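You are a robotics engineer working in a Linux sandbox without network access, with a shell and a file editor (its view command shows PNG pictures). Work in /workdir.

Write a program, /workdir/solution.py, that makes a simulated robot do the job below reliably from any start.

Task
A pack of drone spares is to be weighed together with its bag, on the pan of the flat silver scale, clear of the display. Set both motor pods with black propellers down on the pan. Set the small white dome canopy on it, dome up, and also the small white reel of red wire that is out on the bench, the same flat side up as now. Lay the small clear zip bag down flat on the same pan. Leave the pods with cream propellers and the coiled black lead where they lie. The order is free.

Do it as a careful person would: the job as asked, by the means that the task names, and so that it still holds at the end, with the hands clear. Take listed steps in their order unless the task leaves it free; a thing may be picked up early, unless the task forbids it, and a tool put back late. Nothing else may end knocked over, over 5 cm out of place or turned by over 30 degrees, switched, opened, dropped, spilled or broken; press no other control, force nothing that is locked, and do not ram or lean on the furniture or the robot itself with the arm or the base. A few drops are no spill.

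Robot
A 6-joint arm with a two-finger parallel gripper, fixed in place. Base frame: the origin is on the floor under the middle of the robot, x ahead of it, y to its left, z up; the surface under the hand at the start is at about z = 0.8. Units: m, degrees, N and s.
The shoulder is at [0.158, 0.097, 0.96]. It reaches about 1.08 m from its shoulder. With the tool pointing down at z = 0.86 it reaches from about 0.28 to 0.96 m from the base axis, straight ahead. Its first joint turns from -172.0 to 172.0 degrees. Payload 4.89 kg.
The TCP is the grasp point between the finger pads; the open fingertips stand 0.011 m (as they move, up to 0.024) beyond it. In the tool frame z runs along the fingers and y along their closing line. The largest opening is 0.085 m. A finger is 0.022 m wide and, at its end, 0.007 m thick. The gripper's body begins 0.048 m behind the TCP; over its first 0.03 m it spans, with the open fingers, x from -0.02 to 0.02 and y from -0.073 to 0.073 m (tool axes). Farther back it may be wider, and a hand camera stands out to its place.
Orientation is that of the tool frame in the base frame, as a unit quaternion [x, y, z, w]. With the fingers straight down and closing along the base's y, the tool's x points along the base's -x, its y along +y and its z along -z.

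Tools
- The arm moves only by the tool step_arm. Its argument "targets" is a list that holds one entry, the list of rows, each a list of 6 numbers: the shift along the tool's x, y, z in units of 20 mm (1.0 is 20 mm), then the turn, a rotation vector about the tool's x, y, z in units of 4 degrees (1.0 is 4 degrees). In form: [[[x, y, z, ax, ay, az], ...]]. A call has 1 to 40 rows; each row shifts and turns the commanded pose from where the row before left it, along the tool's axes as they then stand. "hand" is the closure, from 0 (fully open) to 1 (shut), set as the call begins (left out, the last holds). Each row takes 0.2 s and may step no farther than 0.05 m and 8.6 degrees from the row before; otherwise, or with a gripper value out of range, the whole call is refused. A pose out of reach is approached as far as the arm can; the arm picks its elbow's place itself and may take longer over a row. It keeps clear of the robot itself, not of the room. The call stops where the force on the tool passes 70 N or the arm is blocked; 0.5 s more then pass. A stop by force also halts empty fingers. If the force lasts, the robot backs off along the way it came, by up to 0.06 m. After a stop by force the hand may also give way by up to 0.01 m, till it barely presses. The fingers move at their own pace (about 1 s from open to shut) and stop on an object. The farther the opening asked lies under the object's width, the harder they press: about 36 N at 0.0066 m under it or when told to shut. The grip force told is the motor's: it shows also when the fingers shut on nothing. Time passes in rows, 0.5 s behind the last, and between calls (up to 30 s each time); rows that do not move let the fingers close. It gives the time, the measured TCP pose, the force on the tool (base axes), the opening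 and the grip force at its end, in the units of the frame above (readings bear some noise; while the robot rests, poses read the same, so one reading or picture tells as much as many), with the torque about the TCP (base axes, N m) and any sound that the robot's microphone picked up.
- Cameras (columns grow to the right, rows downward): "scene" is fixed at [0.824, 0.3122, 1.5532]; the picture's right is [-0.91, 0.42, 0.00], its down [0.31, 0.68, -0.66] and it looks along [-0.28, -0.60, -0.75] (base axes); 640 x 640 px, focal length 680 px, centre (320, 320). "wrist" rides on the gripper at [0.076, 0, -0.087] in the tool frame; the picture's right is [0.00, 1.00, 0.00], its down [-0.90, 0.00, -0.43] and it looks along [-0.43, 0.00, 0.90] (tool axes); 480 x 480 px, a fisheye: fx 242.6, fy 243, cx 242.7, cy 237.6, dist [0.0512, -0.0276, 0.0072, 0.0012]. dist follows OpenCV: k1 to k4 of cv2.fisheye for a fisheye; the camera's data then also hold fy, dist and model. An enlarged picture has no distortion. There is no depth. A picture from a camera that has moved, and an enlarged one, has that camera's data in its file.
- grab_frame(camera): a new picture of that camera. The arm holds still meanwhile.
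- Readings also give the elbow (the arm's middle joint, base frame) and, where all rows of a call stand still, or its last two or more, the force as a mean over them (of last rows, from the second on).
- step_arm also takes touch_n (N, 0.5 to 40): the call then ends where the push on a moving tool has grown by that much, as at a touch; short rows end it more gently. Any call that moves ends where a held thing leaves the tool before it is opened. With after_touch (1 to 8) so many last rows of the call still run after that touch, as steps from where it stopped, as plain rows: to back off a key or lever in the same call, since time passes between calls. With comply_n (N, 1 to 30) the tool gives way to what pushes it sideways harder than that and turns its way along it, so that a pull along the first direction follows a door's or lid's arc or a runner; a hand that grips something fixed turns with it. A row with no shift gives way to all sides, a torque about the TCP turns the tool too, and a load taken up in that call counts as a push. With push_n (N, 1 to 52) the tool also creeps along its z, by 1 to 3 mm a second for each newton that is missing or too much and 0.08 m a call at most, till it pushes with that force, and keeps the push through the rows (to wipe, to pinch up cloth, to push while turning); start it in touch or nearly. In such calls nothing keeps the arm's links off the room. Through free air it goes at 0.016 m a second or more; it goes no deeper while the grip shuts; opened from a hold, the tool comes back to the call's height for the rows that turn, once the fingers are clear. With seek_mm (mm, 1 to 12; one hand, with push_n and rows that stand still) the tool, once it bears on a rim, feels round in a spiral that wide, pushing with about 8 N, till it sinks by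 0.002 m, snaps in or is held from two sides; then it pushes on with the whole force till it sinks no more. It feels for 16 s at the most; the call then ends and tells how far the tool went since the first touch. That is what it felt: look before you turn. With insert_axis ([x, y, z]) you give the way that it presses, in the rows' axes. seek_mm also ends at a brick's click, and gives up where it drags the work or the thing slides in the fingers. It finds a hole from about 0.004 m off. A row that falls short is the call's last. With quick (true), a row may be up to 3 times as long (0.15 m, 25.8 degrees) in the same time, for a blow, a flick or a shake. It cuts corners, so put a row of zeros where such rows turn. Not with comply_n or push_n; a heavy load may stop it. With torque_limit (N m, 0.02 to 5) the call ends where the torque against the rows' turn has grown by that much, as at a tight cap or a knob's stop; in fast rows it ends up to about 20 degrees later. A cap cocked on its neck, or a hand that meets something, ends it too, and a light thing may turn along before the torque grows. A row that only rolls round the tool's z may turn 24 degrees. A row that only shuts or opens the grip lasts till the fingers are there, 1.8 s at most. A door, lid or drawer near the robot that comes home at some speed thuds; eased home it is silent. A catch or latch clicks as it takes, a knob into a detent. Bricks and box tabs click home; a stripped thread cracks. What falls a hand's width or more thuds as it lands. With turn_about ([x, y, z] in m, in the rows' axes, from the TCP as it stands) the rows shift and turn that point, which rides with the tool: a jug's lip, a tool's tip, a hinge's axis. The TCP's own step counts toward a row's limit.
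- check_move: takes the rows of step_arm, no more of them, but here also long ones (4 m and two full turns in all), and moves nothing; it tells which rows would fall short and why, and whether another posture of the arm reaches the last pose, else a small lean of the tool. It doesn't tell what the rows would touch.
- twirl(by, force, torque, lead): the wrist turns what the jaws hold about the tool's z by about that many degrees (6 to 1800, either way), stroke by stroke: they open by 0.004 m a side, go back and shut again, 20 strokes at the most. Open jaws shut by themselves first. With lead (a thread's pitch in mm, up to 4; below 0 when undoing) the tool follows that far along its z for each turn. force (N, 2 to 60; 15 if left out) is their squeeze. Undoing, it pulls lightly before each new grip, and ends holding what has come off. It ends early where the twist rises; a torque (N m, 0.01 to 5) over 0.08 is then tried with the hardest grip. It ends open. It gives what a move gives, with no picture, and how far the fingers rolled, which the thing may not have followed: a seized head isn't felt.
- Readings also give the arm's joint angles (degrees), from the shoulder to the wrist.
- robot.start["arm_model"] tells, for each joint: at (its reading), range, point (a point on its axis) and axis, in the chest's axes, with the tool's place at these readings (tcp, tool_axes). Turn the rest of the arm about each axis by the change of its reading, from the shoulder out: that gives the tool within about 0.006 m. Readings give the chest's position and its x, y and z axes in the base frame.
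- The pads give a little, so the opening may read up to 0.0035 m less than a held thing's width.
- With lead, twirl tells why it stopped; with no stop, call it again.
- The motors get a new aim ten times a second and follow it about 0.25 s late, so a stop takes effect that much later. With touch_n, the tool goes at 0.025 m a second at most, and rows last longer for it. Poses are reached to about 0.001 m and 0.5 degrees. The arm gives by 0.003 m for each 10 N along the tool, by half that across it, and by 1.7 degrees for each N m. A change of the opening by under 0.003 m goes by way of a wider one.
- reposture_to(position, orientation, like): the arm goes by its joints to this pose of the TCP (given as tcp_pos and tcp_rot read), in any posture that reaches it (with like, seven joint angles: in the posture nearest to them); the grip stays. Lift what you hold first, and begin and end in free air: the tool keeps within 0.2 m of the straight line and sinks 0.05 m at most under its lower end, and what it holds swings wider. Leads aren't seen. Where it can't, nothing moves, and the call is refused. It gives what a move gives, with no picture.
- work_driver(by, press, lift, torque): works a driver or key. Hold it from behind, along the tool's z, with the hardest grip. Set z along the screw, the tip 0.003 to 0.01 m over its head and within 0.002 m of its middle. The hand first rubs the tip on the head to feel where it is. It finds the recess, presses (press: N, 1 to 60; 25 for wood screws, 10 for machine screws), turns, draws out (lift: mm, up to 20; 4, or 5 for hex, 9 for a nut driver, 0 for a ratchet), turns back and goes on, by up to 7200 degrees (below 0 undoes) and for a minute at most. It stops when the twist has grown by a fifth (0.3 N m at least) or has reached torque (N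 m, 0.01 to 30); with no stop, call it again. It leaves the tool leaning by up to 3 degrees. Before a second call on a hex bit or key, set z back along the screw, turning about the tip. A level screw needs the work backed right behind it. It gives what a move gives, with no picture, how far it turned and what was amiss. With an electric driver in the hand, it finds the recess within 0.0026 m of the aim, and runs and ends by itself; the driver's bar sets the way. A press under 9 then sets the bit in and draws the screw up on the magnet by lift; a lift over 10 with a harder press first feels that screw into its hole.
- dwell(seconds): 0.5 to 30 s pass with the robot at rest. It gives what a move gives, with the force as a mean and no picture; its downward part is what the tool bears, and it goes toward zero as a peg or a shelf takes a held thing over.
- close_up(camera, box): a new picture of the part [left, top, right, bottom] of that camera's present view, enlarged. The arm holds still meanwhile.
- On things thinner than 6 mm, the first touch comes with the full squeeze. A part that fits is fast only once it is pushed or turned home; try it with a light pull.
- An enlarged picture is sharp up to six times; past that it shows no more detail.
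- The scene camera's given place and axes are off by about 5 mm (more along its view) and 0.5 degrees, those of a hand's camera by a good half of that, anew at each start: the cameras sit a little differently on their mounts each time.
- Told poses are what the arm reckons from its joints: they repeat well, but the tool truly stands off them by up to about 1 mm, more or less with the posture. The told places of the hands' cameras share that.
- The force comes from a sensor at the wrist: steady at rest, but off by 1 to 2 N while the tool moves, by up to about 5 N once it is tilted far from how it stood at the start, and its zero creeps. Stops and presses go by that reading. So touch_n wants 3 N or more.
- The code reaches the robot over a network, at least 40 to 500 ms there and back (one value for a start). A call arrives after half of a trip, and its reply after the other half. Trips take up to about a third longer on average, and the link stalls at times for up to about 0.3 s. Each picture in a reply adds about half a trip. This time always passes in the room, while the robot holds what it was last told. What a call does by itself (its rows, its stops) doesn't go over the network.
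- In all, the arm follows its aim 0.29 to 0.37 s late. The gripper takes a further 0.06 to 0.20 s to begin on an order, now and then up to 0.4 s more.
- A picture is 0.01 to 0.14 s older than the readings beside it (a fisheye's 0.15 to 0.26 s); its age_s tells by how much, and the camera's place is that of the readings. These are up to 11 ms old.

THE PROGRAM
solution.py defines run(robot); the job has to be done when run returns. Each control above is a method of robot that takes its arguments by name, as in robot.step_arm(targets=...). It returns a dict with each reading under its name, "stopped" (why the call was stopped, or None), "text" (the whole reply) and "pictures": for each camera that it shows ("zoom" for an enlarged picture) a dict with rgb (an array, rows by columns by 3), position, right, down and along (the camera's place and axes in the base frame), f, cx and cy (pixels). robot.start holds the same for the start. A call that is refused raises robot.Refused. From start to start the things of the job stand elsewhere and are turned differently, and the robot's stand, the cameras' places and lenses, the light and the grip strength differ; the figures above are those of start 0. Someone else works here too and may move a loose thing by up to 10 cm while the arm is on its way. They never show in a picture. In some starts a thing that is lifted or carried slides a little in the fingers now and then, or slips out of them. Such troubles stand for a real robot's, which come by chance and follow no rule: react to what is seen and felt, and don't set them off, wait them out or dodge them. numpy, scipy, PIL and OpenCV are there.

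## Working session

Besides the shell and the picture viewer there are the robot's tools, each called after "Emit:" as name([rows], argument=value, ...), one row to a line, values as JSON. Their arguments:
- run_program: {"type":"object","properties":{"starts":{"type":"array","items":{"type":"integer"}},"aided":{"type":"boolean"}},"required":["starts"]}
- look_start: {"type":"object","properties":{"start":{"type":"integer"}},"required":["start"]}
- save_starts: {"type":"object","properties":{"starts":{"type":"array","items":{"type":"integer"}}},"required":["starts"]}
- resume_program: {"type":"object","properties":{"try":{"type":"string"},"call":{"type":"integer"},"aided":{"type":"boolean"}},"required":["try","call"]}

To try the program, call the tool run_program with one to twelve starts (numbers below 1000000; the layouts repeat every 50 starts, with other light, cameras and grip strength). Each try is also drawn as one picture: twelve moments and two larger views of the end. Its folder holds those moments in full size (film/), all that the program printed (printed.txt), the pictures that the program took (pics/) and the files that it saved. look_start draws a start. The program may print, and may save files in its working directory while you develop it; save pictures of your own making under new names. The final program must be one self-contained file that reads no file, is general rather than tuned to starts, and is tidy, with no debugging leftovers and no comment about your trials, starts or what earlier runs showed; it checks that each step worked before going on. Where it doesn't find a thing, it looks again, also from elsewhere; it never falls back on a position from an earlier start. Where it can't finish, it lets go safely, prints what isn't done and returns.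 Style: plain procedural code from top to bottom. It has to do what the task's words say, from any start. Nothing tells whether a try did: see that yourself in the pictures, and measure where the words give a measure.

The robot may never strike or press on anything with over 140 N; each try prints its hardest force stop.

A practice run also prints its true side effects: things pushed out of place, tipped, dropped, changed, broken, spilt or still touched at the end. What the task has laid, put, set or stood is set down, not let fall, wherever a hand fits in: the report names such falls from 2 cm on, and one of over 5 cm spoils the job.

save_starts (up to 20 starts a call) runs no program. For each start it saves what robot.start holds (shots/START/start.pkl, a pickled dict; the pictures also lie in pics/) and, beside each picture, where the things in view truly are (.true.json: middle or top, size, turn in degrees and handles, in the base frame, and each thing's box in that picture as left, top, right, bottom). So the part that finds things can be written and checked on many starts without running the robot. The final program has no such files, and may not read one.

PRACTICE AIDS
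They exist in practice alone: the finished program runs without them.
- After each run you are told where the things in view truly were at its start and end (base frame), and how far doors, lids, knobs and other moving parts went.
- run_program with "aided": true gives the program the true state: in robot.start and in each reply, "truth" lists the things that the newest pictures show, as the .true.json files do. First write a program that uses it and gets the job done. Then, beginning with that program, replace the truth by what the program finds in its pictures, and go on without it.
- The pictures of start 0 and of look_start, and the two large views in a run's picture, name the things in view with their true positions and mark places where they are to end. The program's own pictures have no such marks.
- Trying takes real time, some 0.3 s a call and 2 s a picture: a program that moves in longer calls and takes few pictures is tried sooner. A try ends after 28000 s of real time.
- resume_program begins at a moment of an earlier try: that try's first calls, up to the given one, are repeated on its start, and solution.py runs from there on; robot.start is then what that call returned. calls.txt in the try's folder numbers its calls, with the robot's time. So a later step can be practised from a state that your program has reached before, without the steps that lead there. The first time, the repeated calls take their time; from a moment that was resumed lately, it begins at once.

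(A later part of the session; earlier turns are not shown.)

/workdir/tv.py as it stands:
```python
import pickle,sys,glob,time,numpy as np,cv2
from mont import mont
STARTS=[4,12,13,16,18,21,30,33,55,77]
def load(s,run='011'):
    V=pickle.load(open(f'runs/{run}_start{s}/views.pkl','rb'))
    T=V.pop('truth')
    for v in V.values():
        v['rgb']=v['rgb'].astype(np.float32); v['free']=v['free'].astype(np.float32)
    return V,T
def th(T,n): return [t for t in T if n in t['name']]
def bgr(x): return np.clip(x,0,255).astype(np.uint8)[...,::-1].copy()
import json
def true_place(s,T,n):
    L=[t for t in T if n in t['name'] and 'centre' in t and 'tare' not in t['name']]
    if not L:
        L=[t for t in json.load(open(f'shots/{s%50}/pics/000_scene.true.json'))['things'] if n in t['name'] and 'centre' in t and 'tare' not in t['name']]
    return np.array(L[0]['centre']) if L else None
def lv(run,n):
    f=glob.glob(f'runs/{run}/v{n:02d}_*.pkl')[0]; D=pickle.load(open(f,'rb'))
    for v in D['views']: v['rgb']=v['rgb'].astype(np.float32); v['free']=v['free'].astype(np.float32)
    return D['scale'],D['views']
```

```bash
cd /workdir; cat src/e_hand.py
```

```text
# ---------------------------------------------------------------- planning grips

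def handy(yaw, turn):
    """Of the two hand turns with the same closing line, the one that leaves the wrist room to turn on."""
    def strain(yaw):
        return abs(yaw) + sum(1000.0 for end in (yaw, wrap(yaw + turn)) if not YAW_RANGE[0] < end < YAW_RANGE[1])

    return min(wrap(yaw), wrap(yaw + 180.0), key=strain)


def round_grip(thing, attempt):
    """Fingertips on the ground either side of the reel or the canopy, where they have most room.
    The hand leans only about its closing line, and then grips with the lower corners of its pads."""
    foot = at(thing["place"], thing["ground"])
    width = SHAPES[thing["kind"]]["width"]
    slot_yaw = state["scale"]["yaw"] + (90.0 if thing["kind"] == "wire reel" else 0.0)
    needed = at(reach_axis(foot), 0.0)
    needed *= np.linalg.norm(needed) > 0.08
    finger = np.array([[across, side * (0.028 + out), -up] for side in (-1, 1) for across in (-0.012, 0.0, 0.012)
                       for up in np.arange(0.003, 0.06, 0.006) for out in np.arange(0.0, 0.012 + 0.3 * up, 0.004)])
    grips, costs = [], []
    for yaw in np.arange(-90.0, 90.0, 10.0):
        ahead = spin(yaw)[:, 0]
        wanted = needed @ needed / (needed @ ahead + 1e-9)
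        sine = np.clip(wanted, -0.6, 0.6)
        frame = tool_frame(yaw, at(sine * ahead, -np.sqrt(1.0 - sine ** 2)))
        tip = foot + at(np.clip(0.1 * sine, -0.008, 0.008) * ahead, FINGER_WIDTH / 2 * abs(sine))
        grips.append({"tip": tip, "frame": frame, "turn": wrap(slot_yaw - yaw, 180.0)})
        clutter = np.min([sample(view, (finger @ frame.T + tip)[None], "edges") for view in thing["views"]], axis=0)
        costs.append(clutter.mean() + 0.3 * abs(wanted) + 0.0005 * abs(grips[-1]["turn"]))
    costs = np.array(costs) + 0.5 * (np.roll(costs, 1) + np.roll(costs, -1))
    return dict(grips[np.argsort(costs)[attempt // 2]], width=width, opening=width + 0.011,
                squeeze=width - 0.009, held=(width - 0.005, width + 0.006))


def pod_grip(pod, attempt):
    """Pinch the free upper end of the guard, beside its strut; if the guard is not up, the body."""
    turn, place = pod["turn"], pod["place"]
    motor = turn[:, 2]
    lean = at(reach_axis(place), 0.0)
    lean *= max(0.0, 1.0 - 0.06 / max(np.linalg.norm(lean), 1e-9))
    if turn[2, 0] > 0.3 and abs(motor[2]) < 0.45:
        strut, end = pod_points(32.9, np.sign(turn[2, 1]) * np.array([28.0, 60.0]), 24.1) @ turn.T + place
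        closing, axis = motor, unit(motor * motor[2] - UP + lean)
        out = unit(np.cross(closing, axis))
        out *= np.sign(out @ (end - strut))
        tip = end + out * (0.0165 - out @ (end - strut)) + 0.015 * axis
        grip = {"opening": 0.015, "held": (0.0015, 0.008)}
    else:
        across = turn[:, 1] if abs(motor[2]) > 0.9 else np.cross(motor, UP)
        closing, axis = unit(at(across, 0.0)), unit(lean - UP)
        tip = place - 0.009 * motor - 0.007 * UP
        grip = {"opening": 0.024, "held": (0.004, 0.018)}
    tip[2] = max(tip[2], pod["ground"] + 0.002)
    swing = state["scale"]["yaw"] - heading(motor)
    frame = tool_frame(handy(heading(lean_to(axis).T @ closing) - 90.0, swing), axis)
    return dict(grip, tip=tip, frame=frame, squeeze=0.0, turn=swing)


def bag_grip(bag, attempt):
    """A narrow pinch across one corner, which leaves the rest of the film uncreased.
    That corner leads the way onto the pan."""
    side = np.copysign(90.0, on_pan(bag["place"])[1])
    grips = []
    for signs in ((1, 1), (-1, -1), (1, -1), (-1, 1)):
        tip = at(bag["place"], bag["ground"]) + spin(bag["yaw"]) @ at((half_size("zip bag") - 0.0106) * signs, 0.0)
        turn = wrap(state["scale"]["yaw"] - side * signs[0] - bag["yaw"])
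        backed = over_pan(tip) if bag["ground"] == PAN else outside_scale(tip) > 0.025
        grips.append({"tip": tip, "frame": tool_frame(handy(bag["yaw"] + heading(signs) - 90.0, turn)), "turn": turn,
                      "rank": (not backed, signs[0] != signs[1], apart(tip, state["scale"]["pan"]))})
    grips = sorted(grips, key=lambda grip: grip["rank"])
    return dict(grips[attempt % 4], opening=0.011, held=(0.0006, 0.01))


# ---------------------------------------------------------------- planning ways

def height_map(views, points):
    """Heights over a level grid. What lies flat on it looks alike in all views, and a thing
    stands where the lines of sight to the differences meet."""
    seen = np.array([cv2.erode(sample(view, points, "free"), disc(7)) > 0.99 for view in views])
    shades = [np.log(sample(view, points).mean(axis=2) + 15.0) for view in views]
    details = np.array([blur(shade, 0.6) - blur(shade, 2.5) for shade in shades])
    flat = np.ma.median(np.ma.array(details, mask=~seen), axis=0).filled(0.0).astype(np.float32)
    contrast = cv2.dilate(np.abs(flat), disc(3))
    odd = [cv2.dilate(np.float32(np.abs(detail - flat) > 0.05 + 0.5 * contrast), disc(3)) for detail in details]
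    layers = np.stack([odd * seen, seen], axis=-1).astype(np.float32)
    levels, solid = np.arange(0.003, 0.07, 0.002), []
    for z in levels:
        votes = 0.0
        for view, layer in zip(views, layers):
            eye = view["position"] - points[0, 0]
            spread = eye[2] / (eye[2] - z)
            warp = np.c_[np.eye(2) * spread, eye[1::-1] / MAP_CELL * (1.0 - spread)]
            votes = votes + cv2.warpAffine(layer, warp, layer.shape[1::-1], flags=cv2.WARP_INVERSE_MAP | cv2.INTER_LINEAR)
        solid.append((votes[..., 0] > 0.7 * votes[..., 1]) & (votes[..., 1] > 2.5))
    lumps, _ = label(solid, np.ones((3, 3, 3)))
    solid = np.array(solid) & (np.bincount(lumps.ravel()) > 150)[lumps]
    heights = np.maximum((solid * np.float32(levels)[:, None, None]).max(axis=0), 0.004 * (contrast > 0.25))
    return np.where(seen.sum(axis=0) < 3, 0.018, heights)


def tops_along(thing, goal):
    """A grid round the way from a thing to a goal, and the top of all else that stands there."""
    start, views = at(thing["place"], BENCH), list(thing["views"])
    for number, stop in enumerate(np.linspace(start, at(goal, BENCH), int(apart(start, goal) / 0.12) + 2)):
        ahead = 0.11 if reach_axis(stop + [0.11, 0.0, 0.18])[2] < -0.92 else 0.0
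        shifts = [(ahead, -0.11), (0.0, 0.11)] if number % 2 else [(ahead, 0.11), (0.0, -0.11)]
        views += [look_at(stop, 0.15, 0.0, shift, 0.18) for shift in shifts]
    points = plane(at((start + goal) / 2, BENCH + 0.001), apart(start, goal) / 2 + 0.17, MAP_CELL)
    outside, others = outside_scale(points), apart(points, start) > SHAPES[thing["kind"]]["width"] / 2 + 0.012
    tops = np.where(outside < 0, PAN, BENCH + height_map(views, points) * others * (outside > 0.012))
    for number, place in state["placed"].items():
        *half, height = BULK[SLOTS[number][0]]
        tops[(np.abs(on_pan(points) - on_pan(place)) < half).all(axis=-1)] = PAN + height
    return points, maximum_filter(tops, footprint=disc(5))


def low_way(thing, grip, slot):
    """Places and turns that keep a round thing close over whatever is under it, since a fall
    from higher up can turn it over. Of all ways with one bend, the one with the least fall."""
    start, goal = at(thing["place"], thing["ground"]), pan_point(slot)
    points, tops = tops_along(thing, goal)
    radius = grip["width"] / 2
    hand = [[across, side * (radius + 0.007 + 0.4 * up), -up] for side in (-1, 1) for across in (-0.009, 0.0, 0.009)
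            for up in np.arange(0.0, 0.07, 0.01)] + [[0.088, side, -0.095] for side in (-0.02, 0.0, 0.02)]
    load = np.vstack([hand @ grip["frame"].T + grip["tip"] - start,
                      [spin(yaw)[:, 0] * radius * part for yaw in range(0, 360, 12) for part in (0.6, 1.0)]])
    bends = plane((start + goal) / 2, apart(start, goal) / 2 + 0.03, 0.02).reshape(-1, 1, 3)
    first, second = apart(bends, start), apart(bends, goal)
    share = np.linspace(0.0, 1.0, int(apart(start, goal) / 0.009) + 2)
    gone = share * (first + second)
    ways = (start + (bends - start) * np.minimum(gone / (first + 1e-9), 1.0)[..., None]
            + (goal - bends) * np.maximum((gone - first) / (second + 1e-9), 0.0)[..., None])
    turns = grip["turn"] * np.clip((share - 0.25) / 0.4, 0.0, 1.0)
    spots = ways[:, :, None] + np.array([load @ spin(turn).T for turn in turns]) - points[0, 0]
    under = map_coordinates(tops, [spots[..., 0] / MAP_CELL, spots[..., 1] / MAP_CELL], order=0, mode="nearest")
    ground = np.where(outside_scale(ways) < -radius, PAN, BENCH)
    fall = maximum_filter((under - load[:, 2]).max(axis=2), (1, 3)) - ground
    best = np.argmin((first + second)[:, 0] * np.mean(1.0 + np.minimum(fall / 0.005, 5.0) ** 2, axis=1))
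    return [(at(place, z), turn) for place, z, turn in zip(ways[best], ground[best] + 0.006 + 1.25 * fall[best], turns)]


def bag_way(bag, grip, slot):
    """Places and turns that trail the bag behind its lifted corner and draw it out flat on the pan."""
    goal, turn = pan_point(slot), grip["turn"]
    trail = spin(turn) @ at(bag["place"] - grip["tip"], 0.0)
    run_in = unit(trail) * np.clip((grip["tip"] + trail - goal) @ unit(trail) - 0.02, 0.05, 0.11)
    return [(at(bag["place"], PAN + 0.04), 0.0), (goal + run_in + 0.04 * UP, turn),
            (goal + 0.02 * unit(trail) + 0.025 * UP, turn), (goal + 0.008 * UP, turn)]


def pod_way(pod, grip, slot):
    """Places and turns that lift a pod clear of its neighbours' guards."""
    goal, turn = pan_point(slot), grip["turn"]
    return [(at(pod["place"], PAN + 0.055), 0.0), (goal + 0.04 * UP, turn), (goal + 0.022 * UP, turn)]


# ---------------------------------------------------------------- taking and setting down

def tcp_for(tip, frame, gap):
    return tip - tip_length(gap) * frame[:, 2]


def back_off(distance, stride=0.015):
    here, frame = tool_pose()
    return move((here - distance * frame[:, 2], frame, stride))


def feel_to(goal, frame):
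    """Creep toward the goal till something bears the hand. True if something does."""
    for _ in range(4):
        before = tool_pose()[0]
        if step(rows_through([(goal, frame, 0.003)]), touch_n=3.0):
            return False
        if np.linalg.norm(tool_pose()[0] - before) < 0.002:
            break
    return True


def holding(grip):
    return grip["held"][0] < finger_gap() < grip["held"][1]


def still_there(thing, grip):
    """A last look from right over the grip, since things may be moved meanwhile."""
    frame = grip["frame"]
    if not hover(at(grip["tip"], thing["ground"]) - LOOK_HEIGHT * frame[:, 2], yaw_of(frame)):
        return False
    middle = at(thing["place"], thing["ground"] + 0.008)
    views = [photograph(middle, 0.08)]
    if thing["kind"] == "black pod":
        return pod_fit(views, thing["turn"][None], thing["place"][None], 0.0015)[0] > 0.75 * thing["fit"]
    found = match_outline(views, SHAPES[thing["kind"]], thing["place"], 0.07, 0.001, 3)
    return any(apart(other["place"], thing["place"]) < 0.004 and other["fit"] > 0.5 * thing["fit"] for other in found)


def close_on(grip):
    """Lower the fingers round a rigid thing and shut them. True if they hold it."""
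    frame = grip["frame"]
    goal = tcp_for(grip["tip"], frame, grip["opening"])
    move((goal - 0.065 * frame[:, 2], frame, 0.02), gap=grip["opening"])
    set_hand(grip["opening"])
    feel_to(goal + (0.003 if "width" in grip else 0.0) * frame[:, 2], frame)
    if (goal - tool_pose()[0]) @ frame[:, 2] > (0.004 if "width" in grip else 0.008):
        return False
    if "width" in grip:                                         # the fingers reach farther as they shut
        back_off(tip_length(grip["width"]) - tip_length(grip["opening"]) - 0.0003)
    set_hand(grip["squeeze"])
    return holding(grip)


def pinch(grip):
    """Press the fingertips on the film and shut them, wider each time. True if a fold is caught."""
    frame = grip["frame"]
    over = tcp_for(grip["tip"], frame, 0.0) + 0.012 * UP
    for opening in grip["opening"] + np.array([0.0, 0.002, 0.005]):
        move((over, frame, 0.02), gap=opening)
        set_hand(opening)
        if not feel_to(over - 0.02 * UP, frame):
            return False
        step(STILL * 5, gap=0.0, push_n=10.0)
        grip.update(at=tool_pose()[0], opening=opening)
        back_off(0.01)
        if holding(grip):
            return True
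    return False


def carry(thing, grip, way):
    """Take what is held along its way, higher after a bump, and lower it till the pan bears it.
    False if it is lost or does not get there."""
    here, frame = grip.get("at", tool_pose()[0]), tool_pose()[1]
    offset = here - at(thing["place"], thing["ground"])
    poses = [(place + spin(turn) @ offset, spin(turn) @ frame) for place, turn in way]
    options = {"touch_n": 5.0} if "width" in grip else {}
    for rise in (0.0, 0.01, 0.02):
        if move(*[(place + rise * UP, turned, 0.012) for place, turned in poses], **options):
            return feel_to(at(poses[-1][0], PAN + offset[2] - 0.02), poses[-1][1])
        if not holding(grip):
            break
        poses = poses[np.argmin([apart(place, tool_pose()[0]) for place, _ in poses]):]
    return False


def slide_bag(bag, slot):
    """Draw the bag to its slot under two fingertips, since each pinch leaves a crease."""
    yaw, gap = wrap(bag["yaw"] - 90.0, 180.0), 0.04
    frame = tool_frame(yaw)
    touch = tcp_for(at(bag["place"], PAN), frame, gap)
    hover(touch + LOOK_HEIGHT * UP, yaw)
    move((touch + 0.05 * UP, frame, 0.02), gap=gap)
    if feel_to(touch - 0.003 * UP, frame) and tool_pose()[0][2] < touch[2] + 0.005:
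        turn = wrap(state["scale"]["yaw"] - yaw, 180.0)
        step(rows_through([(at(pan_point(slot), tool_pose()[0][2]), tool_frame(yaw + turn), 0.004)]) + STILL, push_n=3.0)
    back_off(0.05, 0.008)
    return pan_point(slot)


def release(thing, grip):
    if thing["kind"] == "zip bag":
        set_hand(grip["opening"] + 0.002, push_n=4.0)
    else:
        set_hand(grip["opening"])
    back_off(0.05, 0.008)


def let_go():
    """Lower whatever the hand holds till something bears it, and leave it there."""
    here, frame = tool_pose()
    feel_to(at(here, BENCH), frame)
    set_hand(finger_gap() + 0.011)
    back_off(0.05, 0.008)


def transfer(thing, slot, attempt):
    """One go at bringing a thing to its slot. Returns the spot where it should be looked for next."""
    if thing["kind"] == "zip bag":
        if over_pan(thing["place"]):
            return slide_bag(thing, slot)
        plan_grip, plan_way, take = bag_grip, bag_way, pinch
    elif thing["kind"] == "black pod":
        plan_grip, plan_way, take = pod_grip, pod_way, close_on
    else:
        plan_grip, plan_way, take = round_grip, low_way, close_on
    grip = plan_grip(thing, attempt)
    way = plan_way(thing, grip, slot)
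    if not still_there(thing, grip):
        return thing["place"]
    if not take(grip):
        set_hand(grip["opening"])
        back_off(0.06)
        return thing["place"]
    state["cleared"].append(thing["place"])
    offset = at(thing["place"] - tool_pose()[0], 0.0) @ tool_pose()[1]
    if carry(thing, grip, way):
        release(thing, grip)
        return pan_point(slot)
    here, frame = tool_pose()
    if holding(grip):
        let_go()
    else:
        set_hand(grip["opening"])
    return here + frame @ offset


# ---------------------------------------------------------------- the job

def in_place(thing, slot, attempt):
    """Whether a thing lies at its slot. The bag is lined up more closely while it has the pan to itself."""
    off = apart(thing["place"], pan_point(slot))
    if thing["kind"] != "zip bag":
        return off < (0.018 if thing["kind"] == "black pod" else 0.01)
    askew = abs(wrap(thing["yaw"] - state["scale"]["yaw"] - 90.0, 180.0))
    return max(off / 0.007, askew / 9.0) < (2.0 if state["placed"] or attempt > 3 else 1.0)


def bring(number):
    """See to it that one slot holds its thing, and note its place once that is seen."""
    kind, slot = SLOTS[number]
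    hint = state["placed"].pop(number, None)
    taken = [place for other, place in state["placed"].items() if SLOTS[other][0] == kind]
    for attempt in range(9):
        thing = locate(kind, hint, taken)
        if thing is None:
            return
        if in_place(thing, slot, attempt):
            state["placed"][number] = thing["place"]
            return
        hint = transfer(thing, slot, attempt)


def do_job():
    """Bring each thing to the pan, then look them all over and mend what has shifted."""
    survey()
    if not calibrate():
        print("The wrist camera could not be measured against the bench.")
        return
    for count, number in enumerate(2 * list(range(len(SLOTS)))):
        if count <= len(SLOTS) and not find_scale():
            print("The scale was not found.")
            return
        bring(number)


def run(robot):
    begin(robot)
    home = tool_pose()[0]
    try:
        do_job()
    except robot.Refused as refusal:
        print("The robot refused a call:", refusal)
        if finger_gap() < OPEN - 0.01:
            let_go()
    hover(home, 0.0)
    undone = [kind for number, (kind, _) in enumerate(SLOTS) if number not in state["placed"]]
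    print("Not done, not seen in place on the pan: " + ", ".join(undone) if undone else "All five things are on the pan.")
```

```bash
cd /workdir; cat src/a2_cal.py src/b_find.py src/c_pod.py
```

```text
def is_bench(colour):
    """Where the colour is the blue of the bench top."""
    return colour[..., 2] > 1.05 * colour[..., 1]


def bench_matches(views, middle):
    """Pixels of the same specks and scratches of the bench top, for each pair of views."""
    points, tile = plane(middle, 0.1, 0.0004), 24
    grain, bare = [], []
    for view in views:
        colour = sample(view, points)
        grey = np.log(colour.sum(axis=2) + 10.0)
        grain.append(np.clip(blur(grey, 1.0) - blur(grey, 4.0), -0.05, 0.15))
        bare.append(is_bench(blur(colour, 2.0)) & (sample(view, points, "free") > 0.99))
    spots = range(2 * tile, len(points) - 2 * tile, 20)
    matches = []
    for a, b in combinations(range(len(views)), 2):
        same = []
        for i, j in product(spots, spots):
            patch = np.s_[i - tile:i + tile, j - tile:j + tile]
            if min(bare[a][patch].mean(), bare[b][patch].mean()) > 0.98:
                around = grain[b][i - 2 * tile:i + 2 * tile, j - 2 * tile:j + 2 * tile]
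                _, likeness, _, (col, row) = cv2.minMaxLoc(cv2.matchTemplate(around, grain[a][patch], cv2.TM_CCOEFF_NORMED))
                if likeness > 0.6 and 0 < min(row, col) and max(row, col) < 2 * tile:
                    same.append((points[i, j], points[i + row - tile, j + col - tile]))
        if same:
            same = np.array(same)
            matches.append((views[a], project(views[a], same[:, 0]), views[b], project(views[b], same[:, 1])))
    return matches


def mount_error(matches):
    """The error of the camera's mount that makes the matches agree, and what is left between them."""
    def gaps(error):
        return np.concatenate([(back_project(corrected(a, error), in_a, BENCH)
                                - back_project(corrected(b, error), in_b, BENCH))[:, :2].ravel()
                               for a, in_a, b, in_b in matches])

    error = least_squares(lambda e: np.r_[gaps(e) / 0.0003, e[:3] / 0.003, e[3:] / 0.005],
                          np.zeros(6), loss="soft_l1", x_scale=0.001).x
    return error, np.median(np.abs(gaps(error)))


# ---------------------------------------------------------------- things with a plain outline

def half_size(kind):
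    return np.array([SHAPES[kind]["length"], SHAPES[kind]["width"]]) / 2


def outline(shape, count=120):
    """Points and outward normals round a rectangle with rounded corners, as complex numbers."""
    half = np.array([shape["length"], shape["width"]]) / 2 - shape["corner"]
    angles = np.linspace(0, 2 * np.pi, 64, endpoint=False) + np.pi / 64
    ring = (np.sign(np.cos(angles)) * half[0] + 1j * np.sign(np.sin(angles)) * half[1]
            + shape["corner"] * np.exp(1j * angles))
    ring = np.r_[ring, ring[0]]
    way = np.r_[0, np.cumsum(np.abs(np.diff(ring)))]
    marks = (np.arange(count) + 0.5) / count * way[-1]
    points = np.interp(marks, way, ring)
    along = np.interp(marks + 1e-5, way, ring) - points
    return points, -1j * along / np.abs(along)


def mosaic(views, points):
    """Colours at the points, each from the view whose middle is nearest, and where any view shows them."""
    colour, nearest = np.zeros(points.shape, np.float32), np.full(points.shape[:-1], np.inf)
    for view in views:
        off = np.linalg.norm(points[..., :2] - view["middle"][:2], axis=-1)
        better = (sample(view, points, "free") > 0.99) & (off < nearest)
        colour[better], nearest[better] = sample(view, points)[better], off[better]
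    return colour, np.isfinite(nearest)


def edge_field(views, points):
    """Edges on a level grid, as complex numbers of at most unit length with the normal's angle doubled."""
    total, count = np.zeros(points.shape[:2], complex), np.zeros(points.shape[:2])
    for view in views:
        seen = cv2.erode(sample(view, points, "free"), np.ones((7, 7))) > 0.99
        if seen.any():
            along_x, along_y = np.gradient(blur(np.log(sample(view, points) + 15.0), 1.0), axis=(0, 1))
            slope = along_x + 1j * along_y
            total += seen * (slope ** 2).sum(axis=2) / ((np.abs(slope) ** 2).sum(axis=2) + 0.01 ** 2)
            count += seen
    return total / np.maximum(count, 1)


def crinkle_field(views, points):
    """1 where the views show the soft crinkles of film, -1 where they show a smooth surface,
    and 0 where they show nothing or a hard edge."""
    seen = [sample(view, points, "free") > 0.99 for view in views]
    count = np.sum(seen, axis=0)
    detail = sum(sample(view, points, "detail") * part for view, part in zip(views, seen)) / np.maximum(count, 1)
    soft = sum(sample(view, points, "hard") * part for view, part in zip(views, seen)) < 0.5 * count
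    return (np.clip((detail - 0.005) / 0.003, -1.0, 1.0) * soft).astype(np.float32)


def match_outline(views, shape, middle, half, cell, most):
    """The best places for a shape in a level square, as dicts of place, yaw and fit (1 at most)."""
    points = plane(middle, half, cell)
    edges = edge_field(views, points)
    ring, normals = outline(shape)
    terms = [(blur(edges.real.astype(np.float32), 0.8), ring, normals ** 2 / len(ring), 2),
             (blur(edges.imag.astype(np.float32), 0.8), ring, -1j * normals ** 2 / len(ring), 2)]
    if shape.get("film"):
        inner, outer = np.outer([0.35, 0.65, 0.85, 0.95], ring).ravel(), ring + np.outer([0.003, 0.006], normals)
        weights = np.r_[np.full(inner.size, 0.25 / inner.size), np.full(outer.size, -0.25 / outer.size)]
        terms = [(layer, spots, 0.5 * weight, power) for layer, spots, weight, power in terms]
        terms.append((crinkle_field(views, points), np.r_[inner, outer.ravel()], weights, 0))
    reach = int((np.abs(ring).max() + 0.007) / cell) + 2

    def fit_everywhere(turn):
        total = 0.0
        for layer, spots, weight, power in terms:
            cells, kernel = spots * turn / cell + reach * (1 + 1j), np.zeros((2 * reach + 1,) * 2)
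            np.add.at(kernel, tuple(np.rint([cells.real, cells.imag]).astype(int)), (weight * turn ** power).real)
            total = total + cv2.filter2D(layer, -1, kernel, borderType=cv2.BORDER_CONSTANT)
        return total

    def misfit(pose):
        turn, total = np.exp(1j * pose[2] / reach), 0.0
        for layer, spots, weight, power in terms:
            cells = spots * turn / cell + pose[0] + 1j * pose[1]
            total -= map_coordinates(layer, [cells.real, cells.imag], order=1) @ (weight * turn ** power).real
        return total

    best, best_angle = np.full(edges.shape, -1.0), np.zeros(edges.shape)
    for angle in [0.0] if shape["length"] == shape["width"] else np.arange(-np.pi / 2, np.pi / 2, 2.0 / reach):
        fit = fit_everywhere(np.exp(1j * angle))
        best_angle[fit > best] = angle
        best = np.maximum(best, fit)
    peaks = np.argwhere(best == maximum_filter(best, int(0.02 / cell)))
    found = []
    for row, col in peaks[np.argsort(-best[tuple(peaks.T)])[:most]]:
        first = np.array([row, col, best_angle[row, col] * reach])
        result = minimize(misfit, first, method="Nelder-Mead",
                          options={"initial_simplex": np.vstack([first, first + np.eye(3)]), "xatol": 0.05})
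        found.append({"place": points[0, 0] + at(result.x[:2] * cell, 0.0),
                      "yaw": np.degrees(result.x[2] / reach), "fit": -result.fun})
    return sorted(found, key=lambda thing: -thing["fit"])


# ---------------------------------------------------------------- motor pods

def pod_points(radius, angle, along):
    """Points in a pod's frame from millimetres and degrees. The origin is the collar, z runs
    along the motor to the propeller and x points at the middle of the guard."""
    radius, angle, along = np.broadcast_arrays(radius, np.radians(angle), along)
    return np.stack([radius * np.cos(angle), radius * np.sin(angle), along], axis=-1) / 1000.0


GUARD = pod_points(32.9, np.linspace(-58, 58, 15), 24.1)
STRUTS = np.vstack([pod_points([12, 16.5, 21.1, 27.4, 30], side * np.array([46, 38, 34, 29.5, 28.5]),
                               [5, 6.2, 7.5, 11.3, 16]) for side in (-1, 1)])
BODY = pod_points(0, 0, [-8, -5.5, -3, -0.5, 2, 4.5])
POD = np.vstack([GUARD, STRUTS, BODY])
POD_HALF_WIDTH = np.r_[[0.0014] * len(GUARD), [0.001] * len(STRUTS), [0.003] * len(BODY)]
POD_FEET = np.vstack([GUARD, STRUTS, pod_points(0, 0, [-20, 0, 23])])
POD_FEET_RADIUS = np.r_[[0.001] * (len(GUARD) + len(STRUTS)), 0.003, 0.007, 0.003]
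ALL_TURNS = Rotation.random(20000, random_state=0).as_matrix()


def pod_fit(views, turns, places, slack):
    """How well pods in these poses agree with the black in the views, from 0 to 1."""
    points = POD @ turns.transpose(0, 2, 1) + places[:, None]
    fit = 0.0
    for view in views:
        off = POD_HALF_WIDTH + np.c_[distance_to("line", view, points[:, :len(GUARD)]),
                                     distance_to("black", view, points[:, len(GUARD):])]
        fit += np.mean(1.0 / (1.0 + (np.where(off < 0, 0.3 * off, off) / slack) ** 2), axis=1)
    return fit / len(views)


def rest_height(turns):
    """Height of the collar over what a pod lies on."""
    return -(turns[:, 2] @ POD_FEET.T - POD_FEET_RADIUS).min(axis=1)


def fit_pod(views, body, ground, on_its_side):
    """The pose of the pod whose black body the first view shows in the direction of a point.
    On its side, a pod rests on its motor and on one end of its guard; any other pose has to fit better."""
    def unlikely(turns):
        off = np.maximum(np.abs(turns[:, 2, ::2] - [0.76, -0.06]) - [0.05, 0.08], 0).sum(axis=1)
        return off if on_its_side else np.minimum(off, 0.06)

    random = np.random.default_rng(0)
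    turns = ALL_TURNS[unlikely(ALL_TURNS) < 0.1]
    ray = body - views[0]["position"]
    places = views[0]["position"] + np.outer((ground + rest_height(turns) - views[0]["position"][2]) / ray[2], ray)
    places += turns[:, :, 2] * random.uniform(-0.005, 0.008, (len(turns), 1))
    best = np.argsort(-pod_fit(views, turns, places, 0.004))[:12 if on_its_side else 40]
    turns, places = turns[best], places[best]
    for slack in np.geomspace(0.004, 0.001, 24):
        nudges = random.normal(size=(len(turns), 40, 6)) * slack * np.linspace(0.0, 1.0, 40)[:, None] ** 1.5
        turns = Rotation.from_rotvec(nudges[..., 3:].reshape(-1, 3) / 0.025).as_matrix() @ np.repeat(turns, 40, axis=0)
        places = (places[:, None] + 0.7 * nudges[..., :3]).reshape(-1, 3)
        afloat = np.maximum(np.abs(places[:, 2] - rest_height(turns) - ground - 0.001) - 0.003, 0)
        fits = pod_fit(views, turns, places, slack) - 20.0 * afloat - unlikely(turns)
        best = fits.reshape(-1, 40).argmax(axis=1) + np.arange(0, len(fits), 40)
        best = best[np.argsort(-fits[best])][:max(4, int(0.88 * len(best)))]
        turns, places = turns[best], places[best]
    return {"turn": turns[0], "place": places[0], "fit": fits[best[0]]}


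def black_share(views, pod, points, layer="black"):
    """The share of some points of a pod that the views show black."""
    points = points @ pod["turn"].T + pod["place"]
    return np.mean([distance_to(layer, view, points) < 0.0007 for view in views], axis=(0, -1))


def judge_pod(views, pod):
    """The pod with its likeness, which is that of its least black part, and a score to rank it by."""
    blades = black_share(views, pod, pod_points(np.arange(10, 28, 2.5), np.arange(0, 360, 3)[:, None], 21.0))
    hub = black_share(views, pod, pod_points(0, 0, [20, 21, 22, 23]))
    body = pod_points(2.5, np.arange(0, 360, 90)[:, None], np.arange(-10, -2, 1.5)).reshape(-1, 3)
    likeness = min(black_share(views, pod, GUARD, "line"), black_share(views, pod, STRUTS),
                   black_share(views, pod, body), max(blades.max(), hub) + 0.1)
    propeller = blades.reshape(2, -1).mean(axis=0).max()
    return dict(pod, likeness=likeness, score=pod["fit"] + 0.3 * (likeness + propeller))


def black_lumps(view, z):
    """Points at height z under black lumps about as thick as a pod's body."""
    depth = blur(-view["black"], 1.0)
    rows, cols = np.nonzero((depth == maximum_filter(depth, 15)) & (depth > 0.0025) & (depth < 0.009))
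    return back_project(view, np.c_[cols, rows], z)
```

```bash
cd /workdir; cat src/d_search.py src/z_log.py; cat lg.sh lg2.sh sv.py mk.sh; ls runs | tail -12
```

```text
# ---------------------------------------------------------------- telling things apart

def film_likeness(views, thing):
    """The lesser of two shares: of the bag that is crinkled, and of its rim where the ground shows through."""
    ring, normals = outline(SHAPES["zip bag"])
    depths = np.array([-1, 1])[:, None, None] * np.array([0.003, 0.005, 0.007, 0.009])[:, None]
    bands = (ring + depths * normals) * np.exp(1j * np.radians(thing["yaw"]))
    colour, _ = mosaic(views, np.stack([bands.real, bands.imag, 0 * bands.real], axis=-1) + thing["place"])
    inside, outside = np.log(np.median(colour, axis=1) + 8.0)
    paler, greyer, greener = np.array([[1, 1, 1], [3, 0, -3], [-1.5, 3, -1.5]]) @ (inside - outside).T / 3
    on_blue = outside[:, 2] > outside[:, 1] + 0.1
    clear = (np.abs(paler - 0.08) < 0.3) & (np.abs(greener) < 0.2)
    clear &= (greyer < 0.6) & (greyer > np.where(on_blue, 0.1, -0.2))
    film = plane(np.zeros(3), 0.044, 0.002)[:, 9:-9] @ spin(thing["yaw"]).T + thing["place"]
    return min(np.mean(clear), np.mean(crinkle_field(views, film) > 0))


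def round_likeness(kind, views, thing):
    """1 for a plain white disc with its mark (the reel's red wire, the canopy's teal stripe), less with none."""
    points = plane(thing["place"], 0.036, 0.0007)
    inner = apart(points, thing["place"]) < 0.018
    white = red = teal = False
    for view in views:
        colour, seen = mosaic([view], points)
        if seen[inner].all():
            middle = np.median(colour[inner], axis=0) + 1.0
            tint = colour / middle
            white |= (middle.min() > 0.45 * middle.max() and middle[0] > 0.85 * middle[2]
                      and np.mean(np.abs(tint[inner].mean(axis=1) - 1.0) < 0.35) > 0.88)
            red |= np.sum((tint[..., 1:].max(axis=2) < 0.68 * tint[..., 0]) & (tint[..., 0] > 0.15)) > 15
            teal |= np.sum((tint[..., 0] < 0.88 * tint[..., 1]) & inner) > 12
    if not white or (teal and kind == "wire reel"):
        return 0.0
    return 1.0 if (red if kind == "wire reel" else teal) else 0.7


def distinct(things, spacing):
    """The things, best first, without those that lie close to a better one."""
    kept = []
    for thing in sorted(things, key=lambda thing: -thing["score"]):
        if all(apart(thing["place"], other["place"]) > spacing for other in kept):
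            kept.append(thing)
    return kept


def pods_in(views, reach, on_its_side):
    """Pod poses fitted to the black lumps near the middle of the first view.
    One at the scale's edge may reach down to the bench."""
    middle = views[0]["middle"]
    lumps = [{"place": lump, "score": -apart(lump, middle)} for lump in black_lumps(views[0], middle[2])
             if np.abs(lump - middle).max() < reach]
    return [judge_pod(views, fit_pod(views, lump["place"], ground, on_its_side))
            for lump in distinct(lumps, 0.005) for ground in (BENCH, PAN)
            if ground == ground_at(lump["place"]) or -0.03 < outside_scale(lump["place"]) < 0]


def outlines_in(kind, views, middle, half, cell):
    """Matches of a thing's outline round a spot, on the bench and on the scale."""
    shape = SHAPES[kind]
    things = []
    for ground, centre, reach in ((BENCH, middle, half), (PAN, state["scale"]["middle"], 0.16)):
        if apart(centre, middle) < half + 0.1:
            found = match_outline(views, shape, at(centre, ground + shape["level"]), reach, cell, 10)
            things += [thing for thing in found if ground_at(thing["place"]) == ground]
    for thing in things:
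        thing["likeness"] = film_likeness(views, thing) if kind == "zip bag" else round_likeness(kind, views, thing)
        thing["score"] = thing["fit"] * thing["likeness"]
    return things


def candidates(kind, views, any_pose):
    """Spots in wide views that are within reach and worth a close look, best first."""
    middles = np.array([view["middle"] for view in views])
    if kind == "black pod":
        things = [pod for view in views for on_its_side in {True, not any_pose}
                  for pod in pods_in([view], 0.135, on_its_side)]
    else:
        things = outlines_in(kind, views, middles.mean(axis=0), np.ptp(middles, axis=0).max() / 2 + 0.18, 0.0017)
    least = 0.85 if kind == "black pod" else 0.15
    return [thing["place"] for thing in distinct(things, 0.04)
            if thing["score"] > least and reach_axis(thing["place"])[2] < -0.801]


def recognise(kind, views):
    """The things of a kind that close views of one spot show, nearest to the spot first."""
    middle = views[0]["middle"]
    if kind == "black pod":
        things = pods_in(views, 0.055, True) + pods_in(views, 0.055, False)
    else:
        things = outlines_in(kind, views, middle, 0.1, 0.001 if kind == "zip bag" else 0.0007)
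    least_fit, least_likeness = {"black pod": (0.55, 0.76), "zip bag": (0.35, 0.68)}.get(kind, (0.65, 0.9))
    things = [dict(thing, kind=kind, views=views, ground=ground_at(thing["place"])) for thing in things
              if thing["fit"] > least_fit and thing["likeness"] > least_likeness]
    things = distinct(things, 0.03 if kind == "black pod" else np.inf)
    return sorted(things, key=lambda thing: apart(thing["place"], middle))


# ---------------------------------------------------------------- looking round

def survey():
    """Picture the whole bench from high up, each time from somewhat different places."""
    shift = (0.0, 0.06, -0.06)[state["surveys"] % 3]
    state.update(survey=[], cleared=[], surveys=state["surveys"] + 1)
    for x, y in SURVEY_STOPS:
        hover(np.array([min(x - 0.025, 0.81), y + shift, BENCH + SURVEY_HEIGHT]), 0.0)
        state["survey"] += [photograph(np.array([x, y + shift + side, BENCH]), 0.17) for side in (-0.12, 0.12)]


def calibrate():
    """Measure how the camera sits on its mount, from four looks at a bare part of the bench."""
    points = plane(np.array([0.6, -0.24, BENCH]), 0.45, 0.005)
    colour, _ = mosaic(state["survey"], points)
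    bare = blur(is_bench(colour).astype(np.float32), 14.0) * (np.abs(points[..., 0] - 0.6) < 0.12)
    bare -= 0.1 * np.abs(points[..., 1] + 0.15)
    for _ in range(3):
        middle = points[np.unravel_index(bare.argmax(), bare.shape)]
        views = [look_at(middle, 0.085, yaw, (0.0, side)) for yaw, side in ((70, 0), (0, -0.05), (0, 0.05), (-60, 0))]
        matches = bench_matches(views, middle)
        if sum(len(match[1]) > 15 for match in matches) >= 5:
            error, left = mount_error(matches)
            if left < 0.0004:
                state.update(mount_error=error, survey=[corrected(view, error) for view in state["survey"]])
                return True
        bare[apart(points, middle) < 0.12] = -1.0
    return False


def scale_near(spot):
    """Look at the scale from above a spot and note where its pan is. True if it is there."""
    views = [look_at(at(spot, PAN), 0.15, height=0.19)]
    found = match_outline(views, SHAPES["scale"], at(spot, PAN), 0.2, 0.001, 3)[0]
    if found["fit"] < 0.65:
        return False
    if state["scale"]:
        yaw = state["scale"]["yaw"] + wrap(found["yaw"] - state["scale"]["yaw"], 180.0)
    else:
        end = plane(np.array([-0.085, 0.0, 0.0]), 0.07, 0.002)[27:44]
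        ink = [np.mean(distance_to("black", views[0], end @ spin(found["yaw"] + turn).T + found["place"]) < 0)
               for turn in (0.0, 180.0)]
        yaw = found["yaw"] + 180.0 * (ink[1] > ink[0])       # away from the digits and the key
    state["scale"] = {"middle": found["place"], "yaw": yaw, "pan": found["place"] + PAN_SHIFT * spin(yaw)[:, 0]}
    return True


def find_scale():
    if state["scale"] and scale_near(state["scale"]["middle"]):
        return True
    for attempt in range(3):
        if attempt or state["scale"]:
            survey()
        middle = np.mean([view["middle"] for view in state["survey"]], axis=0)
        found = match_outline(state["survey"], SHAPES["scale"], at(middle, PAN), 0.54, 0.003, 3)[0]
        if found["fit"] > 0.6 and scale_near(found["place"]):
            return True
    return False


def pan_point(slot):
    return state["scale"]["pan"] + spin(state["scale"]["yaw"]) @ at(slot, 0.0)


def on_pan(points):
    """Points as seen from the pan's middle: away from the display, and across."""
    return ((points - state["scale"]["pan"]) @ spin(state["scale"]["yaw"]))[..., :2]


def over_pan(p):
    return (np.abs(on_pan(p)) < PAN_HALF - 0.005).all()


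def outside_scale(points):
    """How far points lie outside the scale's outline; below 0 within it."""
    return (np.abs(on_pan(points) + [PAN_SHIFT, 0.0]) - half_size("scale")).max(axis=-1)


def ground_at(p):
    return PAN if outside_scale(p) < 0 else BENCH


def inspect(kind, spot, yaw):
    """The things of a kind at a spot, from three close looks."""
    middle = at(spot, ground_at(spot) + 0.008)
    shifts = np.array([[0.03, 0.0], [0.0, -0.07], [0.0, 0.07]]) @ spin(yaw)[:2, :2].T
    return recognise(kind, [look_at(middle, 0.08, yaw, shift) for shift in shifts])


def elsewhere(place, others):
    return all(apart(place, other) > 0.025 for other in others)


def first_at(kind, spots, yaw, taken):
    """The first thing of a kind at any of the spots, other than those at the taken places."""
    for spot in spots:
        things = [thing for thing in inspect(kind, spot, yaw) if elsewhere(thing["place"], taken)]
        if things and apart(things[0]["place"], spot) > 0.025:
            things = [thing for thing in inspect(kind, things[0]["place"], yaw) if elsewhere(thing["place"], taken)]
        if things:
            return things[0]
    return None


def locate(kind, hint, taken):
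    """Find a thing at the hint, round it, or anywhere on the bench. None if it is not seen."""
    thing = None
    if hint is not None:
        thing = first_at(kind, [hint], 0.0, taken)
        if not thing:
            views = [look_at(at(hint, ground_at(hint)), 0.16, 0.0, (0.0, side), 0.2) for side in (-0.05, 0.05)]
            spots = [spot for spot in candidates(kind, views, True) if elsewhere(spot, taken)]
            thing = first_at(kind, spots[:3] + [hint], -35.0, taken)
    for attempt, yaw in enumerate((0.0, 0.0, 35.0, -35.0)):
        if thing:
            break
        if attempt or hint is not None:
            survey()
        spots = [spot for spot in candidates(kind, state["survey"], attempt > 1)
                 if elsewhere(spot, taken + state["cleared"])]
        thing = first_at(kind, spots[:1 + attempt], yaw, taken)
    return thing


# ---- development logging (not part of the final file)
import pickle as _pk, time as _tm
_N = [0]
def _t(): return '[%5.1f]' % state['reading']['time_s']
def _f(th):
    if not th: return 'None'
    p = th['place']; s = '%s fit %.2f like %.2f' % (np.round(p, 4).tolist(), th['fit'], th.get('likeness', -1))
    if state['scale']: s += ' pan %s' % np.round(on_pan(p) * 1000).astype(int).tolist()
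    if 'turn' in th: s += ' hd %.0f up %s' % (heading(th['turn'][:, 2]), np.round(th['turn'][2], 2).tolist())
    elif th.get('kind') == 'zip bag': s += ' yaw %.1f' % th['yaw']
    return s
def _wrap(name, show):
    f = globals()[name]
    def g(*a, **k):
        r = f(*a, **k); m = show(r, *a, **k)
        if m: print(_t(), name, m, file=open('log.txt', 'a'))
        return r
    globals()[name] = g
def _save(tag, views):
    _N[0] += 1
    _pk.dump({'scale': state['scale'], 'views': [{a: (b.astype(np.uint8) if a in ('rgb', 'free') else b) for a, b in v.items() if a not in ('black', 'line', 'detail', 'hard', 'edges')} for v in views]}, open('v%02d_%s.pkl' % (_N[0], tag.replace(' ', '')), 'wb'))
    return 'v%02d' % _N[0]
_last = []
_wrap('pods_in', lambda r, *a: _last.extend(r))
_wrap('outlines_in', lambda r, *a: _last.extend(r))
def _rec(r, kind, views):
    rest = [t for t in distinct(_last, 0.012) if all(apart(t['place'], q['place']) > 0.012 for q in r)]; _last.clear()
    return '%s %s: %s || next %s' % (_save(kind, views), kind, ' | '.join(_f(t) for t in r), _f(rest[0]) if rest else '')
_wrap('recognise', _rec)
def _cand(r, kind, *a):
    s = ' | '.join('%s %.2f' % (np.round(on_pan(t['place']) * 1000).astype(int).tolist(), t['score']) for t in distinct(_last, 0.04)[:4]); _last.clear(); return kind + ' ' + s
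_wrap('candidates', _cand)
_wrap('survey', lambda r: _save('survey', state['survey']))
_wrap('mount_error', lambda r, m: '%s %s left %.2f n %d' % (np.round(r[0][:3] * 1000, 1), np.round(np.degrees(r[0][3:]), 2), r[1] * 1000, sum(len(x[1]) for x in m)))
_wrap('scale_near', lambda r, s: '%s %s' % (r, state['scale'] and (np.round(state['scale']['pan'], 4).tolist(), round(state['scale']['yaw'], 1))))
_wrap('still_there', lambda r, t, g: '%s yaw %.0f lean %.0f turn %.0f' % (r, yaw_of(g['frame']), np.degrees(np.arccos(min(1, -g['frame'][2, 2]))), g['turn']))
_wrap('feel_to', lambda r, g, f: '%s short %.1f mm gap %.4f' % (r, (tool_pose()[0][2] - g[2]) * 1000, finger_gap()))
for _n in ('close_on', 'pinch', 'carry'): _wrap(_n, lambda r, *a: '%s gap %.4f grip %.0f' % (r, finger_gap(), state['reading']['grip_force']))
def _step(r, rows, gap=None, **o):
    R = state['reading']; m = ''
    if not r and not (o.get('touch_n') == 3.0 and 'as was asked' in str(R['stopped'])): m += 'STOPPED %s at %s gap %.4f' % (R['stopped'], R['tcp_pos'], R['finger_gap'])
    for l in R['text'].splitlines():
        if 'sound' in l.lower() or 'thud' in l: m += ' ' + l
    return m
_wrap('step', _step)
def _truth(r, thing, *a):
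    T = state['robot'].grab_frame(camera='wrist').get('truth') if 'truth' in state['robot'].start else None
    if T: return ' ; '.join('%s %s %s' % (t['name'][:9], t['centre'], (t['lies_open'], t['top_z']) if 'lies_open' in t else t['tilt']) for t in T if thing['kind'].split()[-1] in t['name'] and 'cream' not in t['name'])
_wrap('transfer', _truth)
_wrap('slide_bag', lambda r, *a: 'done')

_HM = []
_wrap('height_map', lambda r, views, points: _HM.append(views))
_wrap('low_way', lambda r, thing, grip, slot: '%s %s' % (_save('way', _HM[-1]), ' '.join('%d' % round((p[2] - BENCH) * 1000) for p, _ in r)))
#!/bin/bash
# compact log of a run folder
for d in "$@"; do echo "== $d: $(cat runs/$d/printed.txt | tail -3)"; grep -v -e scale_near -e 'survey v' -e candidates -e mount_error runs/$d/log.txt | sed -e 's/ || next.*//' -e 's/recognise //' -e 's/\[[01]\.[0-9]*, -\?0\.[0-9]*, 0\.[0-9]*\] fit/fit/g' -e 's/the commanded pose is now the measured one//' | awk '{ if ($0 ~ /(feel_to|still_there|close_on|pinch|carry|transfer|step|slide)/) { sub(/^\[ *[0-9.]+\] /,""); printf " / %s", $0 } else printf "\n%s", $0 }' | sed -e 's/feel_to True short/f/g' -e 's/feel_to False short/nf/g' -e 's/still_there True//g' -e 's/ mm gap [0-9.]*//g' -e 's/ True//g' -e 's/ ; white[^/]*//' ; echo; done
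#!/bin/bash
# only the unusual lines of a run
for d in "$@"; do ./lg.sh $d | awk 'NR==1 || /False|STOPPED|slide|: *$|f [0-9.]+ \/ f [0-9.]+ \/ |f (2[4-9]|[3-9][0-9])\.[0-9]/' | sed -e 's/the commanded pose now lies on the row.s line, as far along as the tool got//' -e 's/low_way v[0-9]*\( [0-9]*\)*//' | cut -c1-330; done
import sys
from tv import *
ims=[]
for a in sys.argv[2:]:
    r,n,*k=a.split(':'); sc,V=lv(r,int(n))
    for i in (k[0] if k else '0'): ims.append(cv2.resize(bgr(V[int(i)]['rgb']),(420,420)))
while len(ims)%3: ims.append(ims[0]*0)
cv2.imwrite(sys.argv[1],np.vstack([np.hstack(ims[i:i+3]) for i in range(0,len(ims),3)]))
#!/bin/bash
cd /workdir; cat src/a_base.py src/a2_cal.py src/b_find.py src/c_pod.py src/d_search.py src/e_hand.py > final.py
if [ "$1" = final ]; then cp final.py solution.py; else cat final.py src/z_log.py > solution.py; fi
python3 -c "import solution" && wc -l final.py
020_start69
020_start70
020_start72
020_start73
020_start74
021_start54
021_start55
021_start63
021_start68
021_start76
021_start78
021_start80
```

```bash
cd /workdir; ./lg.sh 021_start54 | cut -c1-700 | head -20; python3 sv.py v/a.png 021_start54:2:0 021_start54:3:012 021_start54:4:0 021_start54:5:0 021_start54:6:0; ls runs/021_start54 runs/021_start54/film
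```

```text
== 021_start54: All five things are on the pan.

[ 61.0] v02 zip bag: fit 0.68 like 0.96 pan [-13, 184] yaw -5.6 /  yaw -51 lean 0 turn 95 / f 8.9 / pinch gap 0.0011 grip 5 / step STOPPED stopped in row 17: the held thing left the tool;  at [0.6118, -0.1433, 0.8835] gap 0.0000 / carry False gap 0.0000 grip 0 / transfer zip bag [0.608, -0.118, 0.807] (0.99, 0.82)
[ 98.5] v03 zip bag: fit 0.58 like 0.80 pan [-70, 132] yaw 72.7 /  yaw -62 lean 0 turn -163 / f 9.1 / f 8.9 / f 9.1 / pinch gap 0.0011 grip 35 / f 20.4 / carry gap 0.0008 grip 34 / transfer zip bag [0.61, -0.243, 0.824] (0.78, 0.834)
[166.9] v04 zip bag: fit 0.41 like 0.86 pan [-65, 7] yaw -48.7
[177.8] v05 zip bag: fit 0.44 like 0.88 pan [-65, 7] yaw -48.3 / f 4.3 / slide_bag done / transfer zip bag [0.636, -0.226, 0.822] (0.78, 0.832)
[205.3] v06 zip bag: fit 0.49 like 0.86 pan [-40, 22] yaw -87.3
[227.2] v07 wire reel: fit 0.98 like 1.00 pan [5, -137]
[237.7] low_way v08 6 6 6 6 6 6 6 6 28 28 28 28 24 /  yaw -70 lean 0 turn -20 / f 3.1 / close_on gap 0.0433 grip 41 / f 19.9 / carry gap 0.0433 grip 40 / transfer wire reel [0.63, -0.302, 0.829] 0
[282.9] v09 wire reel: fit 0.97 like 1.00 pan [-47, -52]
[301.0] v10 canopy: fit 0.96 like 1.00 pan [342, 213]
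[326.4] low_way v11 12 20 20 20 6 11 17 20 20 20 12 12 37 45 45 45 31 19 6 12 12 12 6 11 11 11 11 11 11 11 11 11 28 28 28 28 28 28 28 24 24 24 24 24 24 /  yaw 0 lean 23 turn -0 / f 3.0 / close_on gap 0.0467 grip 35 / f 20.0 / carry gap 0.0467 grip 33 / transfer drone can [0.693, -0.248, 0.827] 0
[385.4] v12 canopy: fit 0.94 like 1.00 pan [17, 4]
[402.0] v13 black pod: fit 0.79 like 0.96 pan [273, 177] hd -95 up [0.77, -0.63, -0.11] /  yaw -6 lean 8 turn 95 / nf 1.5 / close_on gap 0.0030 grip 37 / f 19.0 / carry gap 0.0030 grip 36 / transfer black ant [0.722, -0.293, 0.836] 95 ; black ant [0.889, -0.034, 0.821] 91
[444.7] v14 black pod: fit 0.83 like 0.97 pan [42, -35] hd -1 up [0.77, -0.63, -0.09]
[461.3] v15 black pod: fit 0.81 like 0.98 pan [205, 227] hd 18 up [0.74, -0.67, -0.04] /  yaw -72 lean 2 turn -18 / nf -0.5 / close_on gap 0.0030 grip 37 / f 19.1 / carry gap 0.0027 grip 37 / transfer black ant [0.722, -0.293, 0.836] 95 ; black ant [0.721, -0.222, 0.839] 95
[501.3] v16 black pod: fit 0.79 like 0.96 pan [41, 40] hd -0 up [0.77, -0.63, -0.08]
[515.3] v17 zip bag: fit 0.42 like 0.88 pan [-39, 24] yaw -84.4
[526.1] v18 wire reel: fit 0.97 like 1.00 pan [-47, -52]
[533.0] v19 canopy: fit 0.93 like 1.00 pan [16, 3]
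runs/021_start54:
calls.txt
film
film.png
log.txt
pics
printed.txt
solution.py
v01_survey.pkl
v02_zipbag.pkl
v03_zipbag.pkl
v04_zipbag.pkl
v05_zipbag.pkl
v06_zipbag.pkl
v07_wirereel.pkl
v08_way.pkl
v09_wirereel.pkl
v10_canopy.pkl
v11_way.pkl
v12_canopy.pkl
v13_blackpod.pkl
v14_blackpod.pkl
v15_blackpod.pkl
v16_blackpod.pkl
v17_zipbag.pkl
v18_wirereel.pkl
v19_canopy.pkl
v20_blackpod.pkl
v21_blackpod.pkl

runs/021_start54/film:
00_0s.png
01_23s.png
02_57s.png
03_88s.png
04_119s.png
05_156s.png
06_184s.png
07_235s.png
08_298s.png
09_383s.png
10_457s.png
11_550s.png
```

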